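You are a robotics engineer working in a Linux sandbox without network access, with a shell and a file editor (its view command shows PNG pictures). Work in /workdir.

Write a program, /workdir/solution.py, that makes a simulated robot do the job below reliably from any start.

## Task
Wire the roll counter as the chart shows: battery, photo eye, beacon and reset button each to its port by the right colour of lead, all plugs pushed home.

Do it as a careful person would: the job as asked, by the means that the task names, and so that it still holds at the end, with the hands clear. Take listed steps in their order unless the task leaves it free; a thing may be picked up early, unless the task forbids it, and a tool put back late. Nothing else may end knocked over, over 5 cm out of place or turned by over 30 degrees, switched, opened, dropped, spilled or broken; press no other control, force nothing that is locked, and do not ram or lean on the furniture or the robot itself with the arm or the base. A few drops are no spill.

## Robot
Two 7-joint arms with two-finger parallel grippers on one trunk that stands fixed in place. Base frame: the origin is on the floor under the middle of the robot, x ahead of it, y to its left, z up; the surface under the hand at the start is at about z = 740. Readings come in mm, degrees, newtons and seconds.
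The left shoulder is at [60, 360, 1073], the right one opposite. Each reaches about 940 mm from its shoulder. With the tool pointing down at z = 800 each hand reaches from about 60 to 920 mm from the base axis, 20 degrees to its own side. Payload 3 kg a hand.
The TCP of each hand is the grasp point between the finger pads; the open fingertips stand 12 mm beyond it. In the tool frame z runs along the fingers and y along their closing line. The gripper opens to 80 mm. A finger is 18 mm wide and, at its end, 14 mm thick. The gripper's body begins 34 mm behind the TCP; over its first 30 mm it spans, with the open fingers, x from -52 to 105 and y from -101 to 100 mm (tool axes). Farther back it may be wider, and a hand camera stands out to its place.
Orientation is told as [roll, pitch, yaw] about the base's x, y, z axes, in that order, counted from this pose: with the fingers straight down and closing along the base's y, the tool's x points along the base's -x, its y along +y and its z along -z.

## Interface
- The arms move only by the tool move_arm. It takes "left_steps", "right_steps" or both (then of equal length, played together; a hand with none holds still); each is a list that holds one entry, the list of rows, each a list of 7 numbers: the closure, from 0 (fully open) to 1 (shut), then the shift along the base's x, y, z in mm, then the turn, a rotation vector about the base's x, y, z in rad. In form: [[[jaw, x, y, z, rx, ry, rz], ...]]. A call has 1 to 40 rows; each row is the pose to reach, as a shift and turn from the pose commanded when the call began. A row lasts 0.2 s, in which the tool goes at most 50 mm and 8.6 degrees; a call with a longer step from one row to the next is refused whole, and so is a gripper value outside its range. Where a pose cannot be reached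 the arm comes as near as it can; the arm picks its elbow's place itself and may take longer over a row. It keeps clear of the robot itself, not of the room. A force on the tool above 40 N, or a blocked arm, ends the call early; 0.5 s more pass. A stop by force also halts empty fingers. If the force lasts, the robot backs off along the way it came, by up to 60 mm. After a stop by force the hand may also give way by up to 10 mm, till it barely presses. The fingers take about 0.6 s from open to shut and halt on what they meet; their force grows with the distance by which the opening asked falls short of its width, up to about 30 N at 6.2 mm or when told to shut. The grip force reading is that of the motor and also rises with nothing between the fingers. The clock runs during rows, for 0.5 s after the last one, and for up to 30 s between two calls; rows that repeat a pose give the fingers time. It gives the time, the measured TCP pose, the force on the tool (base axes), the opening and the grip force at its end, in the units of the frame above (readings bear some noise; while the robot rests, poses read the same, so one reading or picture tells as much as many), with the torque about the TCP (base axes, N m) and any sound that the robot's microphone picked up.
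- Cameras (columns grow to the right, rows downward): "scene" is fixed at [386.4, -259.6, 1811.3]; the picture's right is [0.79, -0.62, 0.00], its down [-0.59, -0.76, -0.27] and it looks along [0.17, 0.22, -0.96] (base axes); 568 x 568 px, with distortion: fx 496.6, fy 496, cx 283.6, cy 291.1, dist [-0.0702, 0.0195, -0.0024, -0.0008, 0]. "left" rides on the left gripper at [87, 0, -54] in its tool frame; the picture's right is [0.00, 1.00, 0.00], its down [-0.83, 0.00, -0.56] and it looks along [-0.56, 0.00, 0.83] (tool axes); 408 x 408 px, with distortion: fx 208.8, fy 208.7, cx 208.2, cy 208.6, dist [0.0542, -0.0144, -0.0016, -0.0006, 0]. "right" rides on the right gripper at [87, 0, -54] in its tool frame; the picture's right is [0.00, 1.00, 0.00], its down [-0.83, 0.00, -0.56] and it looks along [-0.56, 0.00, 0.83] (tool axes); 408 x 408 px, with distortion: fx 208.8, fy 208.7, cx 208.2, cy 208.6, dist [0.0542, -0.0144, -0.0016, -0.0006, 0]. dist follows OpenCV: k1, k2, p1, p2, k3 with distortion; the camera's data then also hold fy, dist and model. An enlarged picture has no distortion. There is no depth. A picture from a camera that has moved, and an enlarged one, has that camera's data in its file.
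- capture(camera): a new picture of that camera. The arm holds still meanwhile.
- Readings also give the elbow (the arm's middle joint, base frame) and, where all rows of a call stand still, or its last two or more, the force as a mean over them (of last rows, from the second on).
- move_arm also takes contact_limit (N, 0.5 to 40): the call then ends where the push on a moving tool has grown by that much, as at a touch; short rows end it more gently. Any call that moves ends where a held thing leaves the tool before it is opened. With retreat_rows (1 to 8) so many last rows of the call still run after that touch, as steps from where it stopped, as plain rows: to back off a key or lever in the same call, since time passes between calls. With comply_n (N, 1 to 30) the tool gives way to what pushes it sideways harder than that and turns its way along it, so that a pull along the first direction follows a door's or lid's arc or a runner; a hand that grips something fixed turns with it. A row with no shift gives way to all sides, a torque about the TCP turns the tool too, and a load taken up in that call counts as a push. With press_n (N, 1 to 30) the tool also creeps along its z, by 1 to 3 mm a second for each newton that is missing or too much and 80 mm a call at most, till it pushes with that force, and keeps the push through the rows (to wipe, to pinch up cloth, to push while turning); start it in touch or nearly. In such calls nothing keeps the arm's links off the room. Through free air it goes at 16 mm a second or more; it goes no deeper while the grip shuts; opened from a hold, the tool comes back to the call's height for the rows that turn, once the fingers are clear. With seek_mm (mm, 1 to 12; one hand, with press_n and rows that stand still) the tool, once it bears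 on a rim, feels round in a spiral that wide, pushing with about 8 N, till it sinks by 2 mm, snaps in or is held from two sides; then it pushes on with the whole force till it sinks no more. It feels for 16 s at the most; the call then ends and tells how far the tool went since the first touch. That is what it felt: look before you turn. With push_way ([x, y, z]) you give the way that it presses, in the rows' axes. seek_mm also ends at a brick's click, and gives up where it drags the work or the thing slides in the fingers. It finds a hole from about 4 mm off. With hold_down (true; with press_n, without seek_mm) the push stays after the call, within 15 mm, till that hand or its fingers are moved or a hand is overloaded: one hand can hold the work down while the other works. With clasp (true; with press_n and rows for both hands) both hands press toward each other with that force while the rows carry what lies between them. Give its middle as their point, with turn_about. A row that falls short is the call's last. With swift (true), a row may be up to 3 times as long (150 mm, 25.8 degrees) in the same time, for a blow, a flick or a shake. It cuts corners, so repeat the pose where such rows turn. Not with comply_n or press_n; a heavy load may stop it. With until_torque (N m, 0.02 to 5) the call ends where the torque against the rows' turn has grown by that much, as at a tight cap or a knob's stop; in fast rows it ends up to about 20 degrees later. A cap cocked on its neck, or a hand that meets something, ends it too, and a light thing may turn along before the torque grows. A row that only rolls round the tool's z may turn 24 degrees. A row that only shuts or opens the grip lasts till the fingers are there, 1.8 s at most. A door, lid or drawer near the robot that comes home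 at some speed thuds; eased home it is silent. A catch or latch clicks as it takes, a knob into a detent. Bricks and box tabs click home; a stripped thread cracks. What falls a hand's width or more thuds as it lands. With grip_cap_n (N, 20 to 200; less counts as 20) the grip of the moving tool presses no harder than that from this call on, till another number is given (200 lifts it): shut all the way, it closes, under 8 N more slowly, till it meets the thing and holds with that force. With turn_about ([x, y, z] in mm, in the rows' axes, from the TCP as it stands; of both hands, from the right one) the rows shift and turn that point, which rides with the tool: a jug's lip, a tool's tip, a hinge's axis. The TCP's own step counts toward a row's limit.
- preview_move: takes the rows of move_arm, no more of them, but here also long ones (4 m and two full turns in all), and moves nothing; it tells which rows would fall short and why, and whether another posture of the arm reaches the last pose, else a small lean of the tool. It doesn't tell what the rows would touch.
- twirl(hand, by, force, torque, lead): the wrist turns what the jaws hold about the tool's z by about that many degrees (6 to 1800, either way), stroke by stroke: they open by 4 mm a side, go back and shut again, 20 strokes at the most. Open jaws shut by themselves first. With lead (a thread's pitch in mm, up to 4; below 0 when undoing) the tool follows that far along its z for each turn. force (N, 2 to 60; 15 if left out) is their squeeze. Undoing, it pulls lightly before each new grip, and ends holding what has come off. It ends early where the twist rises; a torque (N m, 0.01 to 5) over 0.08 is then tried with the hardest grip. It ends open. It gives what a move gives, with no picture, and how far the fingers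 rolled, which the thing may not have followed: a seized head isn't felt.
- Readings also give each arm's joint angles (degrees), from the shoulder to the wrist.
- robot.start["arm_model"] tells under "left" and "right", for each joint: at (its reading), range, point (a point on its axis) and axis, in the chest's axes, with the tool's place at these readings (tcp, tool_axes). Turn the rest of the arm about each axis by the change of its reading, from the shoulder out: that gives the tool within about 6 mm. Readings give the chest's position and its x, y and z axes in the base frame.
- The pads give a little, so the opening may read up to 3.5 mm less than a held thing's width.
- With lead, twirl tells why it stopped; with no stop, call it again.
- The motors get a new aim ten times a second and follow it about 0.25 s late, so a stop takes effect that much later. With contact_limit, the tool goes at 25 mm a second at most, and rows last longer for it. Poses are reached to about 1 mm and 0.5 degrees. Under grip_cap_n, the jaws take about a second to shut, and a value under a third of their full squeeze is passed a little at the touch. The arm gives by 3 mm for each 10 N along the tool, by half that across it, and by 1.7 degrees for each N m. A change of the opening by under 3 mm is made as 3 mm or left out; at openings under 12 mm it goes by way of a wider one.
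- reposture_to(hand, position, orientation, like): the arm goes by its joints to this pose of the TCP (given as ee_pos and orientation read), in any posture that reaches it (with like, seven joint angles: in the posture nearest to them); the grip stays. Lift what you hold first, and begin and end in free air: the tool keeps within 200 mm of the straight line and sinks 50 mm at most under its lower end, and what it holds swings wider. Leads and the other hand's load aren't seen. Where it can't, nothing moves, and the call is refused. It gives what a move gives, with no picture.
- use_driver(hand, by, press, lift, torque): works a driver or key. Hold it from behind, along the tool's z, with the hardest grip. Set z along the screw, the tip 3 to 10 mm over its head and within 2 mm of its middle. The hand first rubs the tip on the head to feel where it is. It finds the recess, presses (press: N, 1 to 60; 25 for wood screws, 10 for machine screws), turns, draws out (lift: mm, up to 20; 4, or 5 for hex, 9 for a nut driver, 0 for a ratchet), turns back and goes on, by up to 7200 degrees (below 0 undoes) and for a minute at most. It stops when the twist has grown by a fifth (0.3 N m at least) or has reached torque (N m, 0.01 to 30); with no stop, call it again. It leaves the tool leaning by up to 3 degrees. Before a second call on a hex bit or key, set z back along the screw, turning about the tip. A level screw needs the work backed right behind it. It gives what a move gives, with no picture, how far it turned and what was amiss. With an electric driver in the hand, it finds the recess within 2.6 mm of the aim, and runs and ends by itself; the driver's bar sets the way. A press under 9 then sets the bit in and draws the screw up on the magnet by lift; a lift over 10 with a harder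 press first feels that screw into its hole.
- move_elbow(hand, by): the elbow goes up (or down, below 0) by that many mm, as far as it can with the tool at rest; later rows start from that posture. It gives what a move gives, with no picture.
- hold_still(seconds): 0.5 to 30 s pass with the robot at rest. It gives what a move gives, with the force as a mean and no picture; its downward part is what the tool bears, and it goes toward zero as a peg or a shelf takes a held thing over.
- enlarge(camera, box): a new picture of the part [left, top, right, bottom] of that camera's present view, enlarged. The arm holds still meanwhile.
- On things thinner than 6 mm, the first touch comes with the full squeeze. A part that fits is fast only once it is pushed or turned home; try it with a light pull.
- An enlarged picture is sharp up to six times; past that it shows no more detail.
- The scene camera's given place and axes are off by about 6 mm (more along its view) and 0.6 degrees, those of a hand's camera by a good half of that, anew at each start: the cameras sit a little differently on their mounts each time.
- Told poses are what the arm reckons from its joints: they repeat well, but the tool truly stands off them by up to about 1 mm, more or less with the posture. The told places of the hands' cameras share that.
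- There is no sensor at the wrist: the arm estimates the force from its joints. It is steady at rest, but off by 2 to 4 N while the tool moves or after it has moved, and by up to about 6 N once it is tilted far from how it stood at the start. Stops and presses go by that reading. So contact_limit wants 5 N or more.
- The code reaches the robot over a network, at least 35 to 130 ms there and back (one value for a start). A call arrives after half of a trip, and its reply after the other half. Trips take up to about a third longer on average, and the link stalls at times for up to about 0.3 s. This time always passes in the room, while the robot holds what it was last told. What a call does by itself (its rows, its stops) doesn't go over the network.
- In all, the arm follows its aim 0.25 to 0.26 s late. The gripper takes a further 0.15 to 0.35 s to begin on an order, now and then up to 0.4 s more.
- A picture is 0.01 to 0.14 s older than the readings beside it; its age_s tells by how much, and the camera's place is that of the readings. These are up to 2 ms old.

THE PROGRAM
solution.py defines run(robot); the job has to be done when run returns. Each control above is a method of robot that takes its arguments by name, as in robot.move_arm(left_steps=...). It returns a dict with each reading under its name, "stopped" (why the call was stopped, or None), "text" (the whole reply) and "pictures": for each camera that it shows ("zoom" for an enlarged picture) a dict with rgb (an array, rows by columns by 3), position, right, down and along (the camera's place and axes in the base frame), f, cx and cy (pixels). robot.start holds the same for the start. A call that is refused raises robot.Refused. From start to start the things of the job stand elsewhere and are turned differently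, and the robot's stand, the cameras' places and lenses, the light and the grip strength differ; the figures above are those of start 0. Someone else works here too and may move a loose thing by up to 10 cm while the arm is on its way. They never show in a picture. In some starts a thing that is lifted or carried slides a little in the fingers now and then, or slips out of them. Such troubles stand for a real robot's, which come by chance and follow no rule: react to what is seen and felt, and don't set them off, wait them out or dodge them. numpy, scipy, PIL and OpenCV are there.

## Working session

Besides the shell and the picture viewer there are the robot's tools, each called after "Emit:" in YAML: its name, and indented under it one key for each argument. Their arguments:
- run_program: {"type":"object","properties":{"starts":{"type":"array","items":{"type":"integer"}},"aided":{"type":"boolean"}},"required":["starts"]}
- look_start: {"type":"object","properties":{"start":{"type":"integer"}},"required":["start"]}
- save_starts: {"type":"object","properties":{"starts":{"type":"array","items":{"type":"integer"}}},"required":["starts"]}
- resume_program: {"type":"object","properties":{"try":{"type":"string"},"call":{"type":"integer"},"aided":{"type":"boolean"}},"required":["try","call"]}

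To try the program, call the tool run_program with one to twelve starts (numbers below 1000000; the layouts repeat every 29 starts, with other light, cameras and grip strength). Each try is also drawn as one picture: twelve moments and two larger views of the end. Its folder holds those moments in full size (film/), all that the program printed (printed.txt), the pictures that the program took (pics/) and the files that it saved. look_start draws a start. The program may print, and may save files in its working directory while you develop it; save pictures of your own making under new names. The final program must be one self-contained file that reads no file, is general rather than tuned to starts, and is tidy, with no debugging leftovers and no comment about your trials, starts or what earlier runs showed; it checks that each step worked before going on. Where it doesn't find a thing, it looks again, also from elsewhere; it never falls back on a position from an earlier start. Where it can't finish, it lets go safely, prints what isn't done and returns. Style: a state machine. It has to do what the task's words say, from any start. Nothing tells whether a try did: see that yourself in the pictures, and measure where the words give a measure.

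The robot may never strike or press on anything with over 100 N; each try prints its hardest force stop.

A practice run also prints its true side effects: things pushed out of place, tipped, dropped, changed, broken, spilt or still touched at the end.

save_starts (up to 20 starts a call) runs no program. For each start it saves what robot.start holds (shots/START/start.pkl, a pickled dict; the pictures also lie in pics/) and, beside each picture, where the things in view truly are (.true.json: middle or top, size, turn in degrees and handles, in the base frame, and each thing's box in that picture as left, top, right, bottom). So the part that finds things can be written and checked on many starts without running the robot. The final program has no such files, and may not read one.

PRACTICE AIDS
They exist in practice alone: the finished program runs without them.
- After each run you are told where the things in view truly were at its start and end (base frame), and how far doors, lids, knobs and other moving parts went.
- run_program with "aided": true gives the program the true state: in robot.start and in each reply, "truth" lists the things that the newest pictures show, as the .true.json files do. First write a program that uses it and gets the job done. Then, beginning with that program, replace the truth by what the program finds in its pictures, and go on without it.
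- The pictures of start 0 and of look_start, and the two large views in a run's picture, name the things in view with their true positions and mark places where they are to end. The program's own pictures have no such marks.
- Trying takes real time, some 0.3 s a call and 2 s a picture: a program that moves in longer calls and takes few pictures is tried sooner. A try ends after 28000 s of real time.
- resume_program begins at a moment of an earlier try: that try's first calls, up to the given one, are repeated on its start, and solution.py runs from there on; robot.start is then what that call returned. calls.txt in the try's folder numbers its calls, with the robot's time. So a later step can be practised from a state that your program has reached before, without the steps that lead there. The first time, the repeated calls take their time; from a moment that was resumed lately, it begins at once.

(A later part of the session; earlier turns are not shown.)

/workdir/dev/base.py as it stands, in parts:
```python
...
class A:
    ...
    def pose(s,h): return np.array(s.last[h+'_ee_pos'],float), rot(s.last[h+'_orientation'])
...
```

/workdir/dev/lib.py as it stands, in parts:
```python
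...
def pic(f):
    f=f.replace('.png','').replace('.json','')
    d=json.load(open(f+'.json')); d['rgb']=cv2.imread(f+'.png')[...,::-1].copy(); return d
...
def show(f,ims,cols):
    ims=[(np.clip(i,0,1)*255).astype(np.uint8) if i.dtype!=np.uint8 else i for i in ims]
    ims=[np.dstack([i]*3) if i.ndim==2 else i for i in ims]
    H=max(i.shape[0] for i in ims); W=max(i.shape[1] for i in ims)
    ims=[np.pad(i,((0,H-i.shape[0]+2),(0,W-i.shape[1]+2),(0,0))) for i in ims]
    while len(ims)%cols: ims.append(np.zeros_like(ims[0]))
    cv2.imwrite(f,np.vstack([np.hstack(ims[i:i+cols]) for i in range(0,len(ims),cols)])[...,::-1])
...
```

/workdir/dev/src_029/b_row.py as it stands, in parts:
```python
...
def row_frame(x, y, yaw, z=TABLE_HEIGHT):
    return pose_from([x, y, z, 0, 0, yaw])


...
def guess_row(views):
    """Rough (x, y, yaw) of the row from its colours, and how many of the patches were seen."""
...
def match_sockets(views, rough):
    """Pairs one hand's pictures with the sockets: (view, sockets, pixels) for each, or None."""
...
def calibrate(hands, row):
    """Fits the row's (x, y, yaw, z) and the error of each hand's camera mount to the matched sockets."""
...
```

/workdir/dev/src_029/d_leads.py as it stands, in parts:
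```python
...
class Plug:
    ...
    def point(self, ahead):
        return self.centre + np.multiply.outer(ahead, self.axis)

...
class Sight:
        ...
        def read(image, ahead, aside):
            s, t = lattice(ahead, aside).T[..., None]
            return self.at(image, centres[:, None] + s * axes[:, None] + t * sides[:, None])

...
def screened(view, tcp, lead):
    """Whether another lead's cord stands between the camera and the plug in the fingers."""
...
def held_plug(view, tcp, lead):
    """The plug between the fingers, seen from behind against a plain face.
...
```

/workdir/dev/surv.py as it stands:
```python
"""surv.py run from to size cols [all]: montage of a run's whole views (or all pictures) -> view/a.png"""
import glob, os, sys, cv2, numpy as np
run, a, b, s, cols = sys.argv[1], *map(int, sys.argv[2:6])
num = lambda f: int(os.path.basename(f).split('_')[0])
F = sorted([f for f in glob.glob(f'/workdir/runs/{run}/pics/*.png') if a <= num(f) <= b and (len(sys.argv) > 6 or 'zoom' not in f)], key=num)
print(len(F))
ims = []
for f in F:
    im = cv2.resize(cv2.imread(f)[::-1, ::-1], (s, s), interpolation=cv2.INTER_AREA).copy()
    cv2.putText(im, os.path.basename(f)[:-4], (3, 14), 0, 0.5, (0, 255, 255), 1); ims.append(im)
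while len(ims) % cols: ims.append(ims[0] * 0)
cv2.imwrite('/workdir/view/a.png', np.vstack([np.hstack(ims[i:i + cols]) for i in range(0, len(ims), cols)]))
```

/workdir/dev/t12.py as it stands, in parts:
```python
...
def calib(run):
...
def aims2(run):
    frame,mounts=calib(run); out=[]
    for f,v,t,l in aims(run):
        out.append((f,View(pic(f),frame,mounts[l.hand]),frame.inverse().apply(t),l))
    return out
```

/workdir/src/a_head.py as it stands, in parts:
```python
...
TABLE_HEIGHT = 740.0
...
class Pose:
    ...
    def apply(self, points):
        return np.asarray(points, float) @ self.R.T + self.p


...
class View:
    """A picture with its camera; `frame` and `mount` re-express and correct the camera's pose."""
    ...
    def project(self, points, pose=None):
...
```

View /workdir/view/a.png

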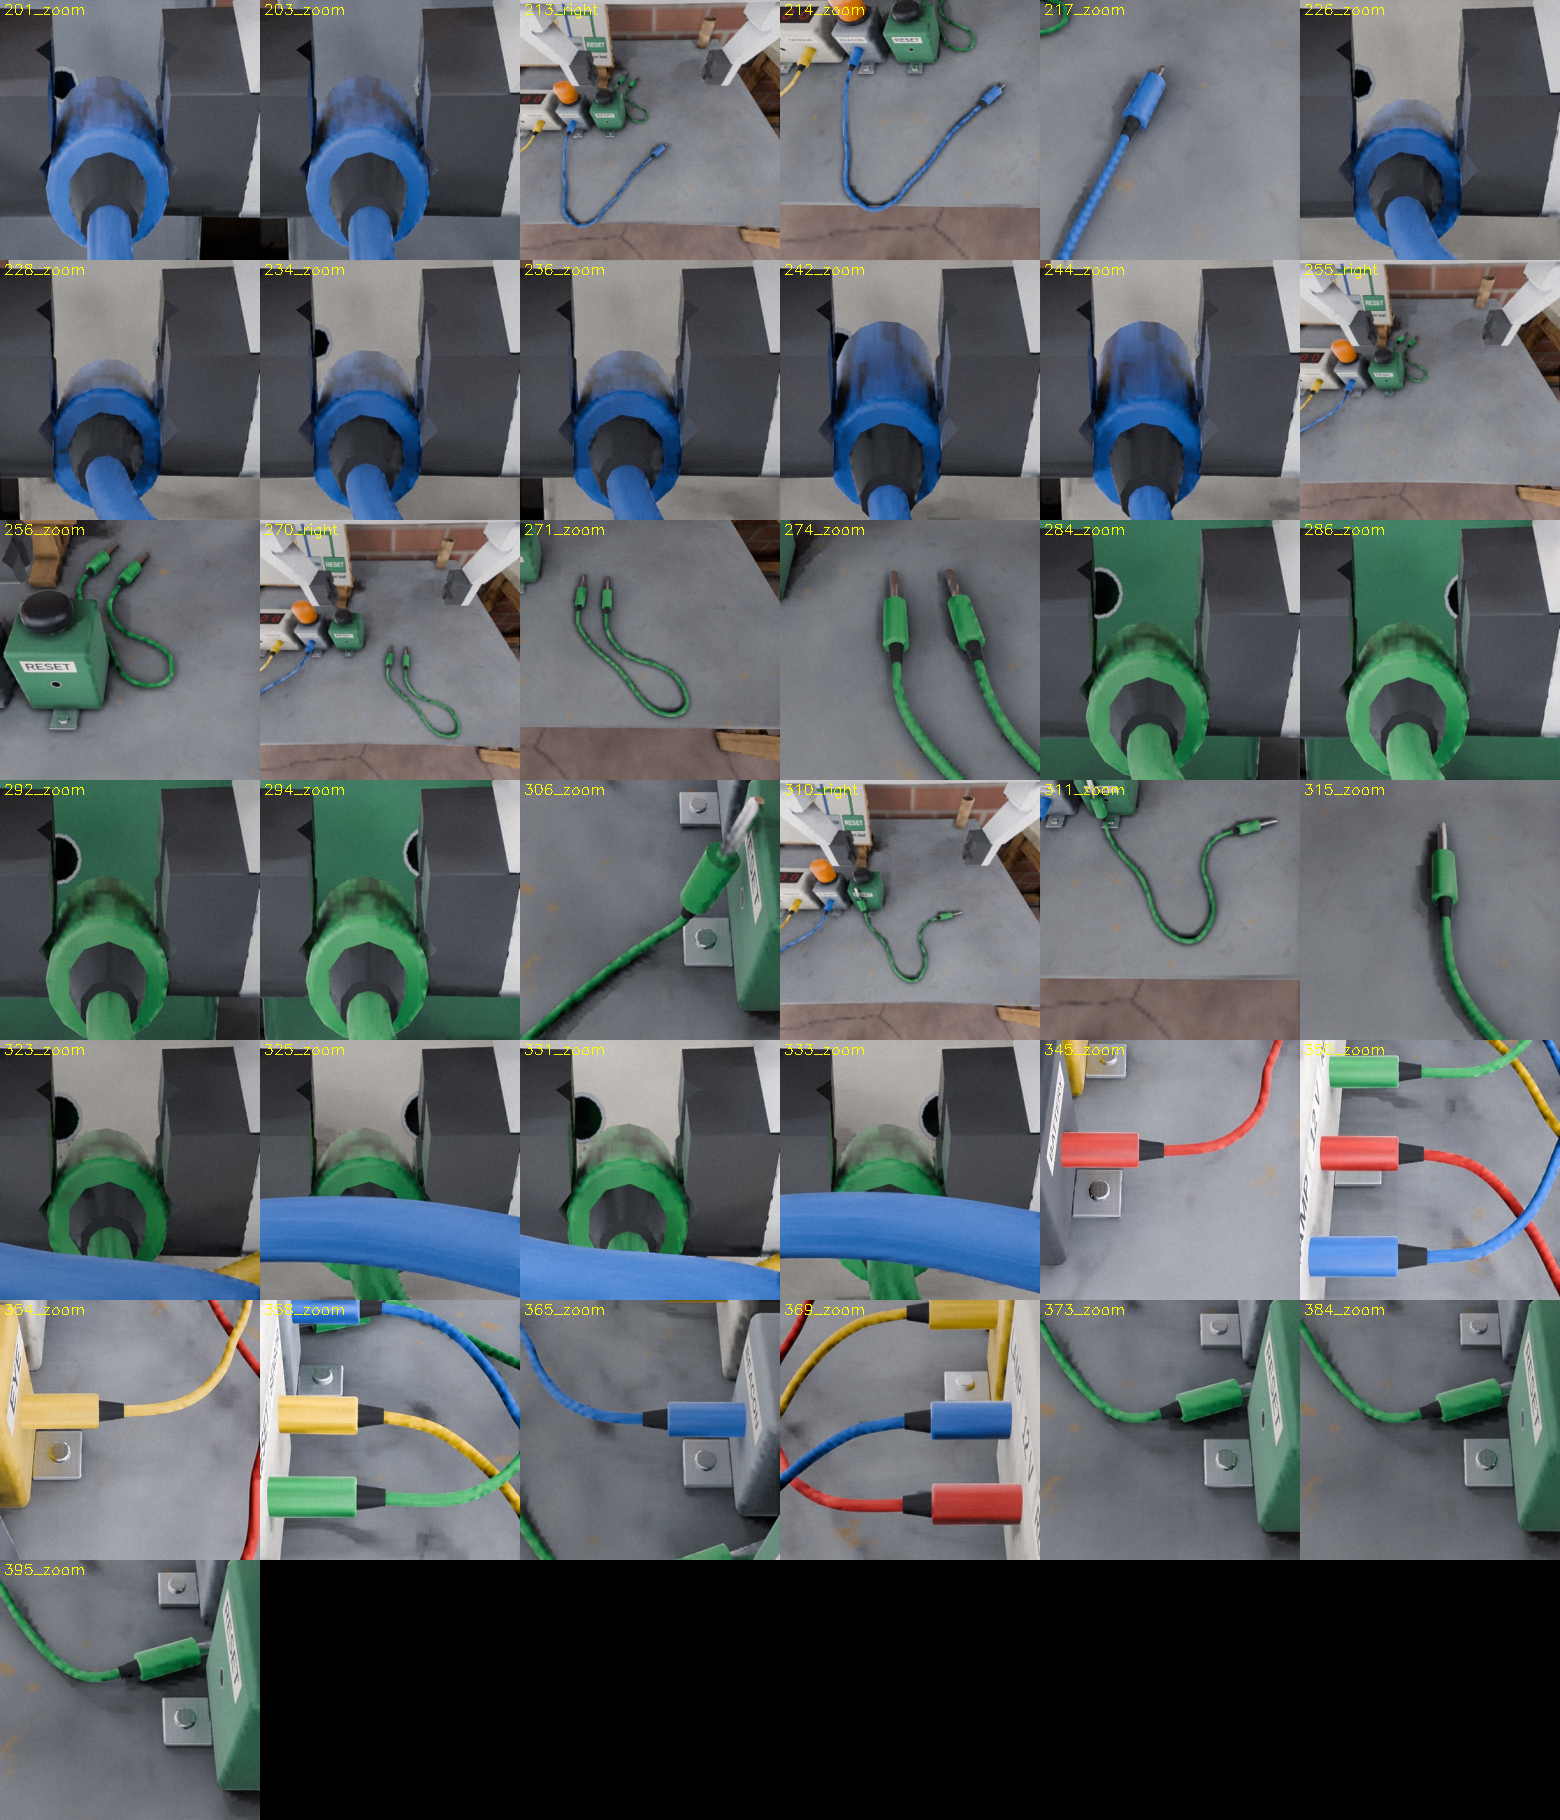

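```bash
cd /workdir
cat dev/lib.py; cat dev/t12.py; sed -n 1,60p dev/t33.py; sed -n 255,292p runs/040_start714501/calls.txt | tr '\n' ';'
```

```text
import sys, glob, json, os, pickle, numpy as np, cv2, time
src=''.join(open(f).read() for f in sorted(glob.glob('/workdir/src/[a-z]_*.py')))
exec(compile(src,'core','exec'),globals())
def pic(f):
    f=f.replace('.png','').replace('.json','')
    d=json.load(open(f+'.json')); d['rgb']=cv2.imread(f+'.png')[...,::-1].copy(); return d
def pics(run,cam): return [pic(f) for f in sorted(glob.glob(f'{run}/pics/*_{cam}.png'))]
def truth0(layout):
    T={}
    for c in ['scene','left','right']:
        for t in json.load(open(f'/workdir/shots/{layout%29}/pics/000_{c}.true.json'))['things']: T[(t['name'],tuple(t['centre']))]=t
    return list(T.values())
def show(f,ims,cols):
    ims=[(np.clip(i,0,1)*255).astype(np.uint8) if i.dtype!=np.uint8 else i for i in ims]
    ims=[np.dstack([i]*3) if i.ndim==2 else i for i in ims]
    H=max(i.shape[0] for i in ims); W=max(i.shape[1] for i in ims)
    ims=[np.pad(i,((0,H-i.shape[0]+2),(0,W-i.shape[1]+2),(0,0))) for i in ims]
    while len(ims)%cols: ims.append(np.zeros_like(ims[0]))
    cv2.imwrite(f,np.vstack([np.hstack(ims[i:i+cols]) for i in range(0,len(ims),cols)])[...,::-1])
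np.set_printoptions(precision=2,suppress=True,linewidth=200)
def entries(run):
    """log entries of picture calls, with 'file' and a corrected View maker"""
    L=[e for e in pickle.load(open(f'/workdir/runs/{run}/log.pkl','rb')) if e['call'] in('capture','enlarge')]
    F=[f for f in sorted(glob.glob(f'/workdir/runs/{run}/pics/*.png'),key=lambda f:int(os.path.basename(f).split('_')[0])) if not os.path.basename(f).startswith('000')]
    for e,f in zip(L,F): e['file']=f
    return L[:len(F)]
def eview(e):
    a=e['arms'][e['hand']]; return View(pic(e['file']),Pose(a[0],a[1]),Pose(a[2],a[3]))
def upright(e,size=400):
    im=cv2.resize(pic(e['file'])['rgb'][::-1,::-1].copy(),(size,size),interpolation=cv2.INTER_CUBIC)
    cv2.putText(im,f"{e['file'].split('/')[-3][9:]} {e['n']} {e['state'][:6]} {e['lead']}",(4,16),0,.5,(255,255,0),1); return im
class _R:
    start=pickle.load(open('/workdir/shots/0/start.pkl','rb'))
    def preview_move(s,**k): return dict(text='ok')
def earm(e):
    a=e['arms'][e['hand']]; arm=Arm(_R(),e['hand']); arm.frame=Pose(a[0],a[1]); arm.mount=Pose(a[2],a[3]); arm.tool=Pose(a[4],a[5]); return arm
def esolids(e): return solids_with(e['plugged'])
def elead(e): return [l for l in LEADS if l.colour==e['lead']][0]
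def elay(e): return read_lay(Sight(eview(e),esolids(e)),elead(e))
COL=dict(red=(255,0,0),yellow=(255,255,0),blue=(0,60,255),green=(0,255,0))
def plan_image(lay,side,solids=BOXES,k=.6):
    P=lambda p:(int((330-(p[1]-side*270))*k),int((300-p[0])*k))
    im=np.full((int(560*k),int(680*k),3),90,np.uint8); cv2.rectangle(im,P([-200,-640]),P([420,640]),(130,130,130),-1)
    for lo,hi in solids: cv2.rectangle(im,P(lo),P(hi),(30,30,30),1)
    for q in lay.others: cv2.circle(im,P(q),1,(200,200,200),-1)
    for q in np.concatenate([lay.cord,*[plug_points(p,lay.lead) for p in lay.plugs]]): cv2.circle(im,P(q),1,COL[lay.lead.colour],-1)
    return im,P
exec(open('dev/lib.py').read())
def aims(run):
    """aim pictures of any run: (file, view, tcp, lead); the row's axes are taken to be the base's"""
    out=[]
    for f in sorted(glob.glob(f'/workdir/runs/{run}/pics/*zoom*.png'),key=lambda f:int(os.path.basename(f).split('_')[0])):
        d=pic(f)
        if d['position'][2]<830 and d['f']>1000 and d['along'][0]>0.7:
            v=View(d); best=None
            rgb=v.rgb[::-1,::-1]; n=rgb.shape[0]
            hsv=cv2.cvtColor(np.ascontiguousarray(rgb[int(.5*n):,int(.33*n):int(.67*n)]),cv2.COLOR_RGB2HSV)
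            lead=max(LEADS,key=lambda l:((abs(wrap(hsv[...,0]-l.hue))<l.hue_range+5)&(hsv[...,1]>.55)).sum())
            arm=Arm(_R(),lead.hand)
            out.append((f,v,(v.pose@arm.lens.pose.inverse()).p,lead))
    return out
def profile(view,tcp,lead):
    pure = cv2.cvtColor(np.float32([[[lead.hue, 1, 1]]]), cv2.COLOR_HSV2RGB).ravel()
    usual = tcp + [GRIP_BEHIND - BODY_LENGTH, 0, BODY_RADIUS - GRIP_HEIGHT]
    rears = usual + lattice([0], np.arange(-1.5, 1.6, 0.25), np.arange(-6, 8, 0.2))
    inside, outside = (arc_colours(view, rears, BOOT_RADIUS + by, 70) for by in (-0.7, 0.1))
    scores = (outside @ unit(pure - pure.mean()) - np.ptp(inside, axis=2)).mean(1)
    rear = rears[scores.argmax()] if scores.max() > 0.04 else usual
    ray = rear + BODY_RADIUS * UP - view.pose.p
    hidden = rear + BODY_LENGTH * ray / ray[0]
    noses = hidden + np.outer(np.arange(13, -1, -0.1), UP)
    noses = noses[view.inside(view.project(noses + (BODY_RADIUS + 0.8) * UP), 3)]
    inside, outside = (arc_colours(view, noses, BODY_RADIUS + by, 30) for by in (0, 0.8))
    steps = np.median((outside - inside) / ((outside + inside).max(2, keepdims=True) + 0.1), 1)
    d=steps[10:]-steps[:-10]
    return np.degrees(np.arctan((noses[10:,2]-rear[2])/30)),d,unit(pure-pure.mean())
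def plot(curves,title,w=300,h=220,xr=(-15,18),yr=(-.06,.14)):
    im=np.full((h,w,3),255,np.uint8)
    X=lambda x:(np.asarray(x)-xr[0])/(xr[1]-xr[0])*w; Y=lambda y:h-(np.asarray(y)-yr[0])/(yr[1]-yr[0])*h
    for y in (0,.035): cv2.line(im,(0,int(Y(y))),(w,int(Y(y))),(180,180,180))
    for x in (-10,0,10): cv2.line(im,(int(X(x)),0),(int(X(x)),h),(180,180,180))
    for x,y,c in curves: cv2.polylines(im,[np.c_[X(x),Y(y)].astype(np.int32)],False,c,1,cv2.LINE_AA)
    cv2.putText(im,title,(3,14),0,.45,(0,0,0),1); return im
def calib(run):
    d=f'/workdir/runs/{run}'; c=f'{d}/calib.pkl'
    if not os.path.exists(c):
        L,R,S=[[pic(f) for f in sorted(glob.glob(f'{d}/pics/*_{cam}.png'),key=lambda f:int(os.path.basename(f).split('_')[0]))[:4]] for cam in('left','right','scene')]
        rough,_=guess_row([View(p[0]) for p in (S,L,R)])
        row,m=calibrate([match_sockets([View(p) for p in X[1:4]],rough) for X in (L,R)],np.r_[rough,TABLE_HEIGHT])
        pickle.dump((row,[(x.p,x.R) for x in m]),open(c,'wb'))
    row,m=pickle.load(open(c,'rb'))
    return row_frame(*row),dict(left=Pose(*m[0]),right=Pose(*m[1]))
def aims2(run):
    frame,mounts=calib(run); out=[]
    for f,v,t,l in aims(run):
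        out.append((f,View(pic(f),frame,mounts[l.hand]),frame.inverse().apply(t),l))
    return out
import pickle,glob,os,collections
C=collections.Counter()
for f in sorted(glob.glob('runs/0[12]*/log.pkl')):
    run=os.path.basename(os.path.dirname(f))
    if run<'012' or run[:3] in('024','026'): continue
    L=[e for e in pickle.load(open(f,'rb')) if e['truth'] and 'battery' in e['plugged']]
    seq=[]
    for e in L:
        P=[t for t in e['truth'] if t['name']=='red plug' and t['centre'][2]>775 and t['centre'][0]>685]
        if P:
            t=max(P,key=lambda t:t['centre'][1]); v=(int(t['centre'][0])%50,int(t['centre'][2]),t['tilt'])
            if t['centre'][1]>110 and (not seq or seq[-1][0]!=v): seq.append((v,e['state'][:6],e['socket']))
    if seq:
        C[seq[-1][0]]+=1
        if seq[-1][0][0]!=45: print(run,seq[:7])
print(C)
255 358.1 s move_arm;256 358.2 s enlarge;257 359.5 s move_arm;258 377.1 s move_arm;259 380.4 s move_arm;260 382.4 s move_arm;261 385.1 s move_arm;262 385.9 s move_arm;263 387.0 s move_arm;264 387.1 s preview_move;265 390.2 s move_arm;266 391.0 s move_arm;267 391.0 s enlarge;268 391.5 s preview_move;269 394.5 s move_arm;270 395.2 s move_arm;271 395.3 s capture;272 396.3 s enlarge;273 397.2 s preview_move;274 400.0 s move_arm;275 400.0 s enlarge;276 400.9 s preview_move;277 402.5 s move_arm;278 403.7 s move_arm;279 406.1 s move_arm;280 407.4 s move_arm;281 413.2 s move_arm;282 414.1 s move_arm;283 414.2 s enlarge;284 415.1 s move_arm;285 415.2 s enlarge;286 416.4 s move_arm;287 420.7 s move_arm;288 421.7 s move_arm;289 422.6 s move_arm;290 422.7 s enlarge;291 423.6 s move_arm;292 423.7 s enlarge;
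```

```bash
cd /workdir; python3 dev/surv.py 040_start242711 40 900 200 8
```

```text
47
```

View /workdir/view/a.png

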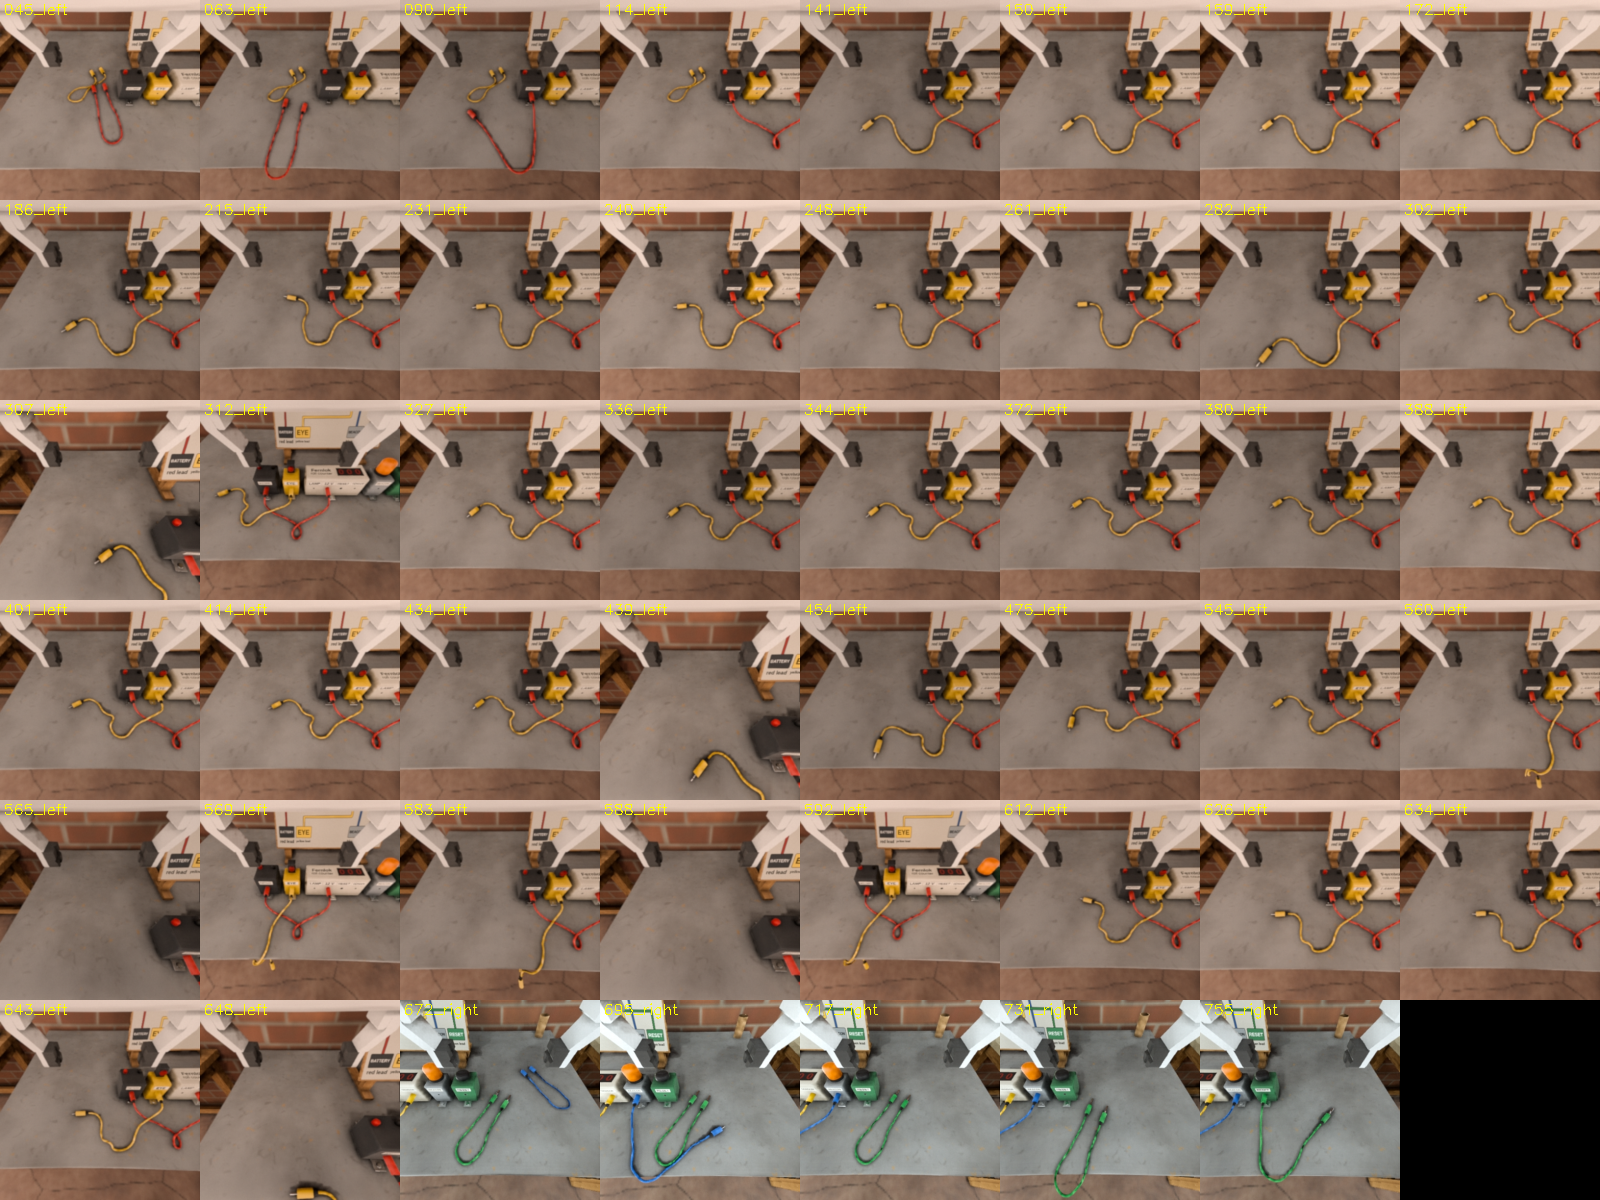

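```bash
cd /workdir
cat > dev/t34.py <<'EOF'
exec(open('dev/t12.py').read())
for run in sys.argv[1:]:
    frame,m=calib(run)
    print(run,'row',frame.p,Rotation.from_matrix(frame.R).as_rotvec(degrees=True))
    for h in m: print('  ',h,m[h].p,Rotation.from_matrix(m[h].R).as_rotvec(degrees=True))
    for f,v,t,l in aims2(run):
        p=held_plug(v,t,l)
        print('  ',os.path.basename(f),l.colour,'tcp',t,'centre',p.centre-t,'pitch %.1f'%p.pitch,'scr',screened(v,t,l))
EOF
python3 dev/t34.py 040_start714501 035_start367458
```

```text
040_start714501 row [710.53 -49.04 740.11] [0.   0.   0.11]
   left [ 1.47  1.69 -2.83] [-0.09 -0.02 -0.11]
   right [ 4.43 -0.2   2.87] [-0.12  0.05 -0.1 ]
   062_zoom.png red tcp [-48.43 235.5   44.3 ] centre [ 9.    0.57 -9.45] pitch -0.2 scr False
   087_zoom.png red tcp [-48.45  32.47  43.27] centre [ 9.    0.31 -8.87] pitch -0.3 scr False
   115_zoom.png yellow tcp [-52.26 153.31  44.05] centre [ 9.    0.33 -9.19] pitch 0.0 scr False
   156_zoom.png yellow tcp [-52.24 -56.42  43.49] centre [ 9.    0.41 -9.28] pitch -0.3 scr False
   184_zoom.png blue tcp [ -51.8  -153.27   44.33] centre [  9.    -0.73 -11.07] pitch -5.6 scr False
   186_zoom.png blue tcp [ -52.14 -133.56   44.15] centre [  9.    -0.74 -11.17] pitch -6.0 scr False
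   192_zoom.png blue tcp [ -52.98 -153.23   45.22] centre [  9.    -0.8  -10.69] pitch -4.1 scr False
   194_zoom.png blue tcp [ -51.19 -133.31   43.26] centre [  9.    -0.67 -10.59] pitch -3.8 scr False
   201_zoom.png blue tcp [ -52.61 -152.56   44.52] centre [  9.    -0.67 -11.24] pitch -6.2 scr False
   203_zoom.png blue tcp [ -51.88 -133.36   44.52] centre [  9.    -0.81 -11.14] pitch -5.9 scr False
   226_zoom.png blue tcp [-52.26  57.83  44.19] centre [  9.    -0.76 -12.29] pitch -10.2 scr False
   228_zoom.png blue tcp [-51.36  77.27  44.9 ] centre [  9.    -0.77 -12.19] pitch -9.8 scr False
   234_zoom.png blue tcp [-52.19  57.46  44.48] centre [  9.    -0.71 -11.17] pitch -6.0 scr False
   236_zoom.png blue tcp [-52.19  77.46  44.16] centre [  9.    -0.71 -10.7 ] pitch -4.2 scr False
   242_zoom.png blue tcp [-51.8   57.39  44.46] centre [  9.    -0.72 -10.3 ] pitch -2.7 scr False
   244_zoom.png blue tcp [-52.44  77.4   44.23] centre [  9.    -0.72 -12.31] pitch -10.3 scr False
   284_zoom.png green tcp [ -68.47 -235.11   43.74] centre [  9.    -0.8  -12.25] pitch -10.0 scr False
   286_zoom.png green tcp [ -68.84 -215.13   44.64] centre [  9.    -0.68 -12.25] pitch -10.0 scr False
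   292_zoom.png green tcp [ -68.27 -235.76   45.05] centre [  9.   -0.7 -11.4] pitch -6.8 scr False
   294_zoom.png green tcp [ -68.53 -214.61   43.84] centre [ 9.   -0.82 -9.75] pitch -0.6 scr False
   323_zoom.png green tcp [-67.91 -32.62  44.81] centre [  9.    -0.82 -10.67] pitch -4.1 scr False
   325_zoom.png blue tcp [-67.78 -13.14  44.34] centre [  9.    -0.68 -10.01] pitch -1.6 scr False
   331_zoom.png blue tcp [-68.7  -31.52  45.01] centre [ 9.   -0.87 -9.81] pitch -0.8 scr False
   333_zoom.png blue tcp [-67.93 -13.47  44.33] centre [ 9.   -0.72 -9.45] pitch 0.6 scr False
035_start367458 row [709.63 -50.32 739.97] [ 0.   0.  -0.1]
   left [-0.3   1.41  1.52] [-0.06 -0.13 -0.04]
   right [0.42 0.77 3.52] [-0.11  0.12  0.58]
   062_zoom.png red tcp [-48.08 235.56  43.78] centre [ 9.   -1.1  -9.31] pitch 0.3 scr False
   106_zoom.png red tcp [-48.06  33.34  43.5 ] centre [ 9.   -1.05 -9.59] pitch 0.0 scr False
   132_zoom.png yellow tcp [-51.82 152.74  43.81] centre [  9.    -1.1  -10.77] pitch -2.2 scr False
   172_zoom.png yellow tcp [-51.51 -57.41  43.69] centre [ 9.   -1.09 -8.93] pitch 0.3 scr False
   201_zoom.png blue tcp [ -51.69 -152.98   44.55] centre [ 9.    0.36 -8.46] pitch 0.5 scr False
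   224_zoom.png blue tcp [-51.87  56.66  44.56] centre [  9.     0.5  -10.49] pitch -0.3 scr False
   230_zoom.png blue tcp [-51.95  58.06  44.71] centre [  9.     0.42 -10.46] pitch 1.3 scr False
   232_zoom.png blue tcp [-52.33  77.49  43.76] centre [  9.     0.55 -10.43] pitch 1.4 scr False
   273_zoom.png green tcp [ -67.49 -234.83   44.68] centre [ 9.    0.41 -8.57] pitch 0.1 scr False
   296_zoom.png green tcp [-68.04 -32.93  44.3 ] centre [  9.     0.46 -10.48] pitch -1.1 scr False
```

```bash
cd /workdir; cat > dev/t35.py <<'EOF'
exec(open('dev/t12.py').read())
ims=[]
for spec in sys.argv[1:]:
    run,nums=spec.split(':'); nums=nums.split(',')
    for f,v,t,l in aims2(run):
        if os.path.basename(f).split('_')[0] not in nums: continue
        p=held_plug(v,t,l); k=400/v.rgb.shape[0]
        im=cv2.resize((v.rgb*255).astype(np.uint8),(400,400),interpolation=cv2.INTER_CUBIC)
        a=np.radians(np.linspace(-70,70,15)); sp=np.c_[0*a,np.sin(a),np.cos(a)]
        for c,r,col in((p.point(15),7,(255,0,0)),(p.point(-15),7,(255,255,0)),(p.point(-15),5,(255,0,255)),(p.point(-15)+[30,0,0],7,(0,255,255))):
            for q in v.project(c+r*sp): cv2.circle(im,tuple(((q+.5)*k).astype(int).tolist()),1,col,-1)
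        im=im[::-1,::-1].copy(); cv2.putText(im,f"{run[9:]} {os.path.basename(f)[:3]} {p.pitch:.1f}",(4,16),0,.55,(255,255,0),1); ims.append(im)
show('view/a.png',ims,4)
EOF
python3 dev/t35.py 040_start714501:184,226,242,244,284,292,294,323 035_start367458:201,224,273,296
```

```text
(no output)
```

View /workdir/view/a.png

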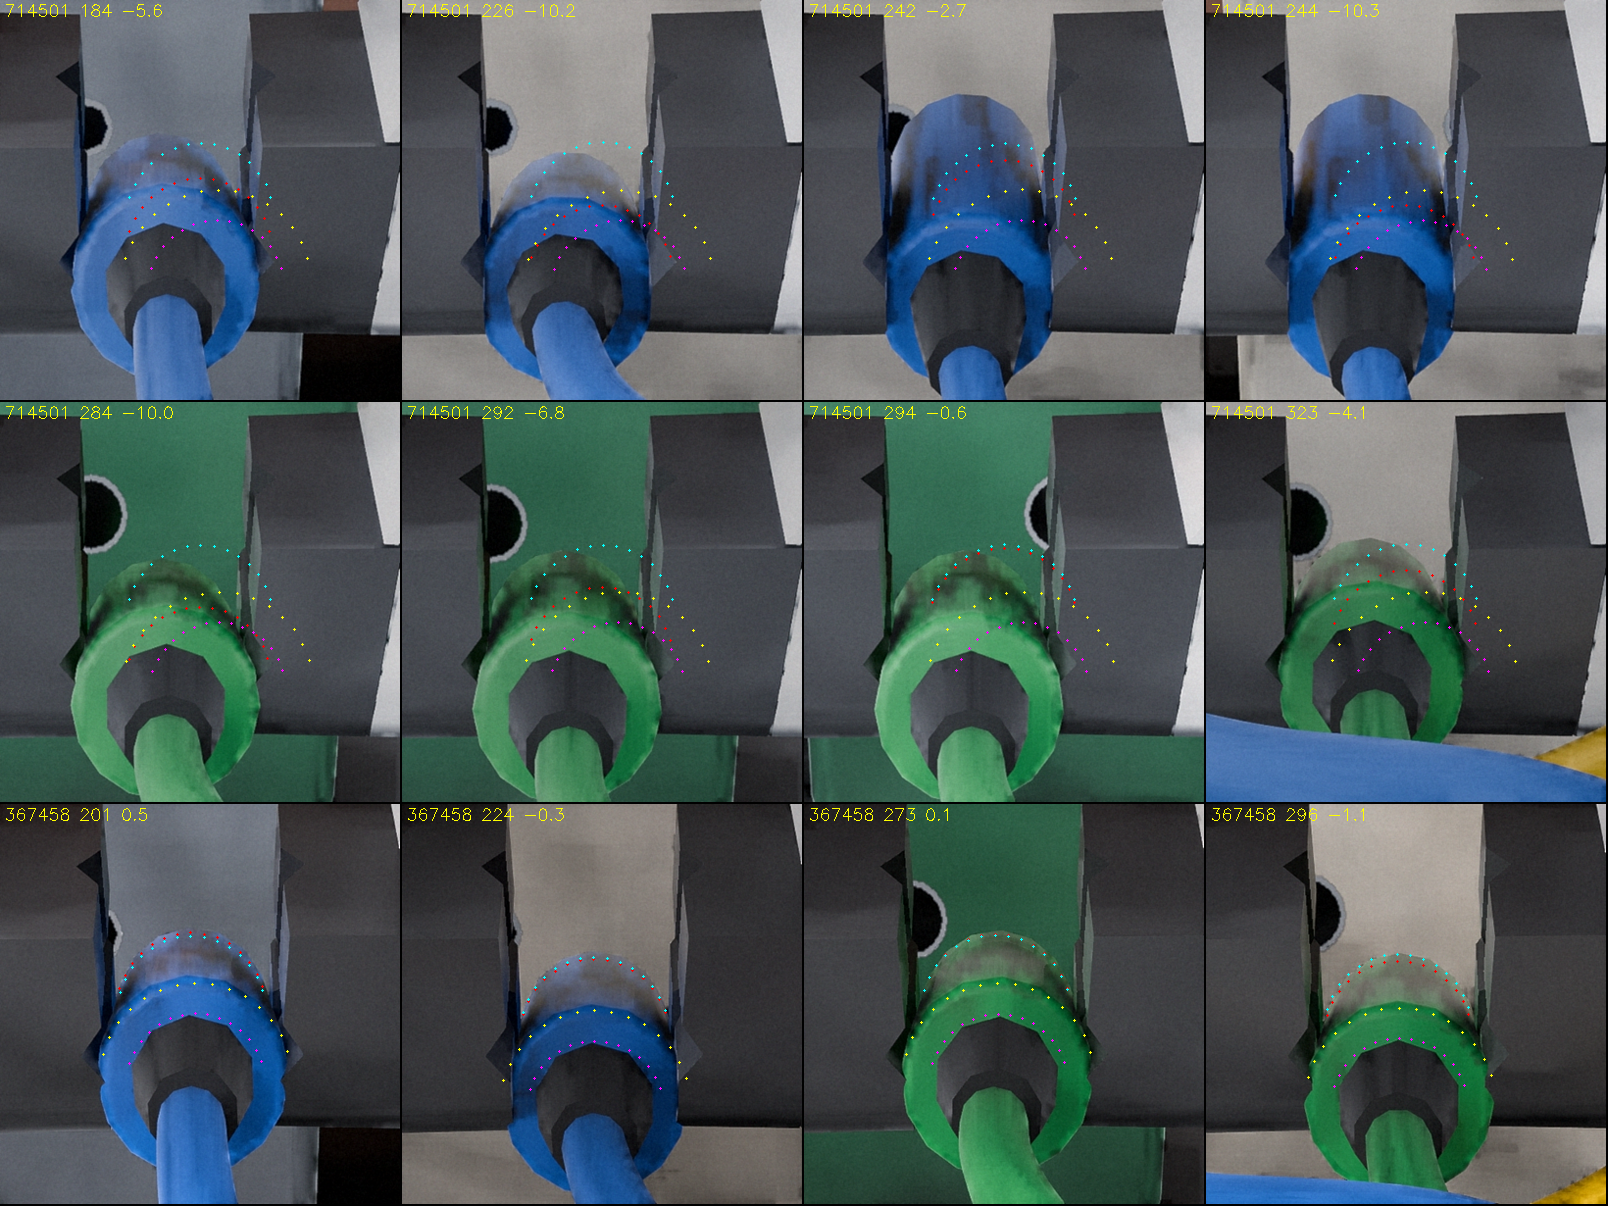

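```bash
cd /workdir
cat > dev/t36.py <<'EOF'
exec(open('dev/lib.py').read())
run=sys.argv[1]; d=f'/workdir/runs/{run}'
L,R,S=[[pic(f) for f in sorted(glob.glob(f'{d}/pics/*_{cam}.png'),key=lambda f:int(os.path.basename(f).split('_')[0]))[:4]] for cam in('left','right','scene')]
rough,_=guess_row([View(p[0]) for p in (S,L,R)]); print('rough',rough)
hands=[match_sockets([View(p) for p in X[1:4]],rough) for X in (L,R)]
row,m=calibrate(hands,np.r_[rough,TABLE_HEIGHT]); print(row)
ims=[]
for matches,mount in zip(hands,m):
    r1,(m1,)=calibrate([matches],np.r_[rough,TABLE_HEIGHT])
    print('joint',mount.p,Rotation.from_matrix(mount.R).as_rotvec(degrees=True),'| alone',r1,m1.p,Rotation.from_matrix(m1.R).as_rotvec(degrees=True))
    for v,s,px in matches:
        e=v.project(row_frame(*row).apply(s),v.pose@mount)-px
        print('   ',len(s),s[:,1],'rms %.2f'%np.sqrt((e**2).mean()),e.mean(0))
        im=cv2.resize((v.rgb*255).astype(np.uint8),None,fx=1.3,fy=1.3)
        for q in px: cv2.circle(im,tuple(((q+.5)*1.3).astype(int).tolist()),7,(0,255,255),1)
        ims.append(im[::-1,::-1].copy())
show('view/a.png',ims,3)
print({k:R[1][k] for k in ('f','fy','cx','cy','dist')})
EOF
python3 dev/t36.py 040_start714501; python3 dev/t36.py 035_start367458 | head -12; python3 dev/t36.py 040_start714501 >/dev/null; cat runs/040_start714501/pics/184_zoom.json | tr -d ' \n'; echo; cat runs/040_start714501/pics/000_right.json | tr -d ' \n'
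```

```text
rough [713. -55.  -1.]
[710.53 -49.04   0.11 740.11]
joint [ 1.47  1.69 -2.83] [-0.09 -0.02 -0.11] | alone [710.11 -48.45  -0.   740.  ] [ 1.79  1.25 -2.94] [-0.16  0.03 -0.09]
    4 [225.  143.   67.5  22.5] rms 0.08 [-0.05 -0.06]
    4 [225.  143.   67.5  22.5] rms 0.17 [-0.07 -0.19]
    4 [225.  143.   67.5  22.5] rms 0.30 [0.15 0.33]
joint [ 4.43 -0.2   2.87] [-0.12  0.05 -0.1 ] | alone [711.42 -50.23  -0.23 740.54] [ 3.31 -0.05  2.74] [-0.15  0.04  0.1 ]
    4 [ -22.5  -67.5 -143.  -225. ] rms 0.16 [-0.21  0.06]
    4 [ -22.5  -67.5 -143.  -225. ] rms 0.32 [ 0.21 -0.32]
    4 [ -22.5  -67.5 -143.  -225. ] rms 0.25 [-0.    0.27]
{'f': 208.8, 'fy': 208.7, 'cx': 208.2, 'cy': 208.6, 'dist': [0.0542, -0.0144, -0.0016, -0.0006, 0]}
rough [704. -54.   0.]
[709.63 -50.32  -0.1  739.97]
joint [-0.3   1.41  1.52] [-0.06 -0.13 -0.04] | alone [710.8  -49.89   0.36 739.91] [-0.03  1.34  1.84] [-0.06 -0.08 -0.26]
    4 [225.  143.   67.5  22.5] rms 0.40 [0.3  0.02]
    5 [225.  143.   67.5  22.5 -22.5] rms 0.29 [-0.18  0.12]
    4 [225.  143.   67.5  22.5] rms 0.17 [-0.03 -0.09]
joint [0.42 0.77 3.52] [-0.11  0.12  0.58] | alone [708.32 -49.95   0.33 740.05] [0.74 0.74 3.19] [-0.12  0.14  0.36]
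    3 [ -67.5 -143.  -225. ] rms 0.21 [0.28 0.06]
    4 [ -22.5  -67.5 -143.  -225. ] rms 0.14 [-0.1  -0.07]
    4 [ -22.5  -67.5 -143.  -225. ] rms 0.13 [-0.07  0.06]
{'f': 208.8, 'fy': 208.7, 'cx': 208.2, 'cy': 208.6, 'dist': [0.0542, -0.0144, -0.0016, -0.0006, 0]}
{"position":[557.5,-202.5,795.7],"right":[-0.003,1.0,0.0024],"down":[0.5073,-0.0006,0.8618],"along":[0.8618,0.0038,-0.5073],"f":1258.8,"cx":265.0,"cy":-317.7,"age_s":0.041}
{"position":[393.2,-296.4,1113.2],"right":[0.0012,1.0,0.0032],"down":[0.825,-0.0028,0.5651],"along":[0.5651,0.0019,-0.825],"f":208.8,"cx":208.2,"cy":208.6,"fy":208.7,"dist":[0.0542,-0.0144,-0.0016,-0.0006,0],"model":"radial","age_s":0.048}
```

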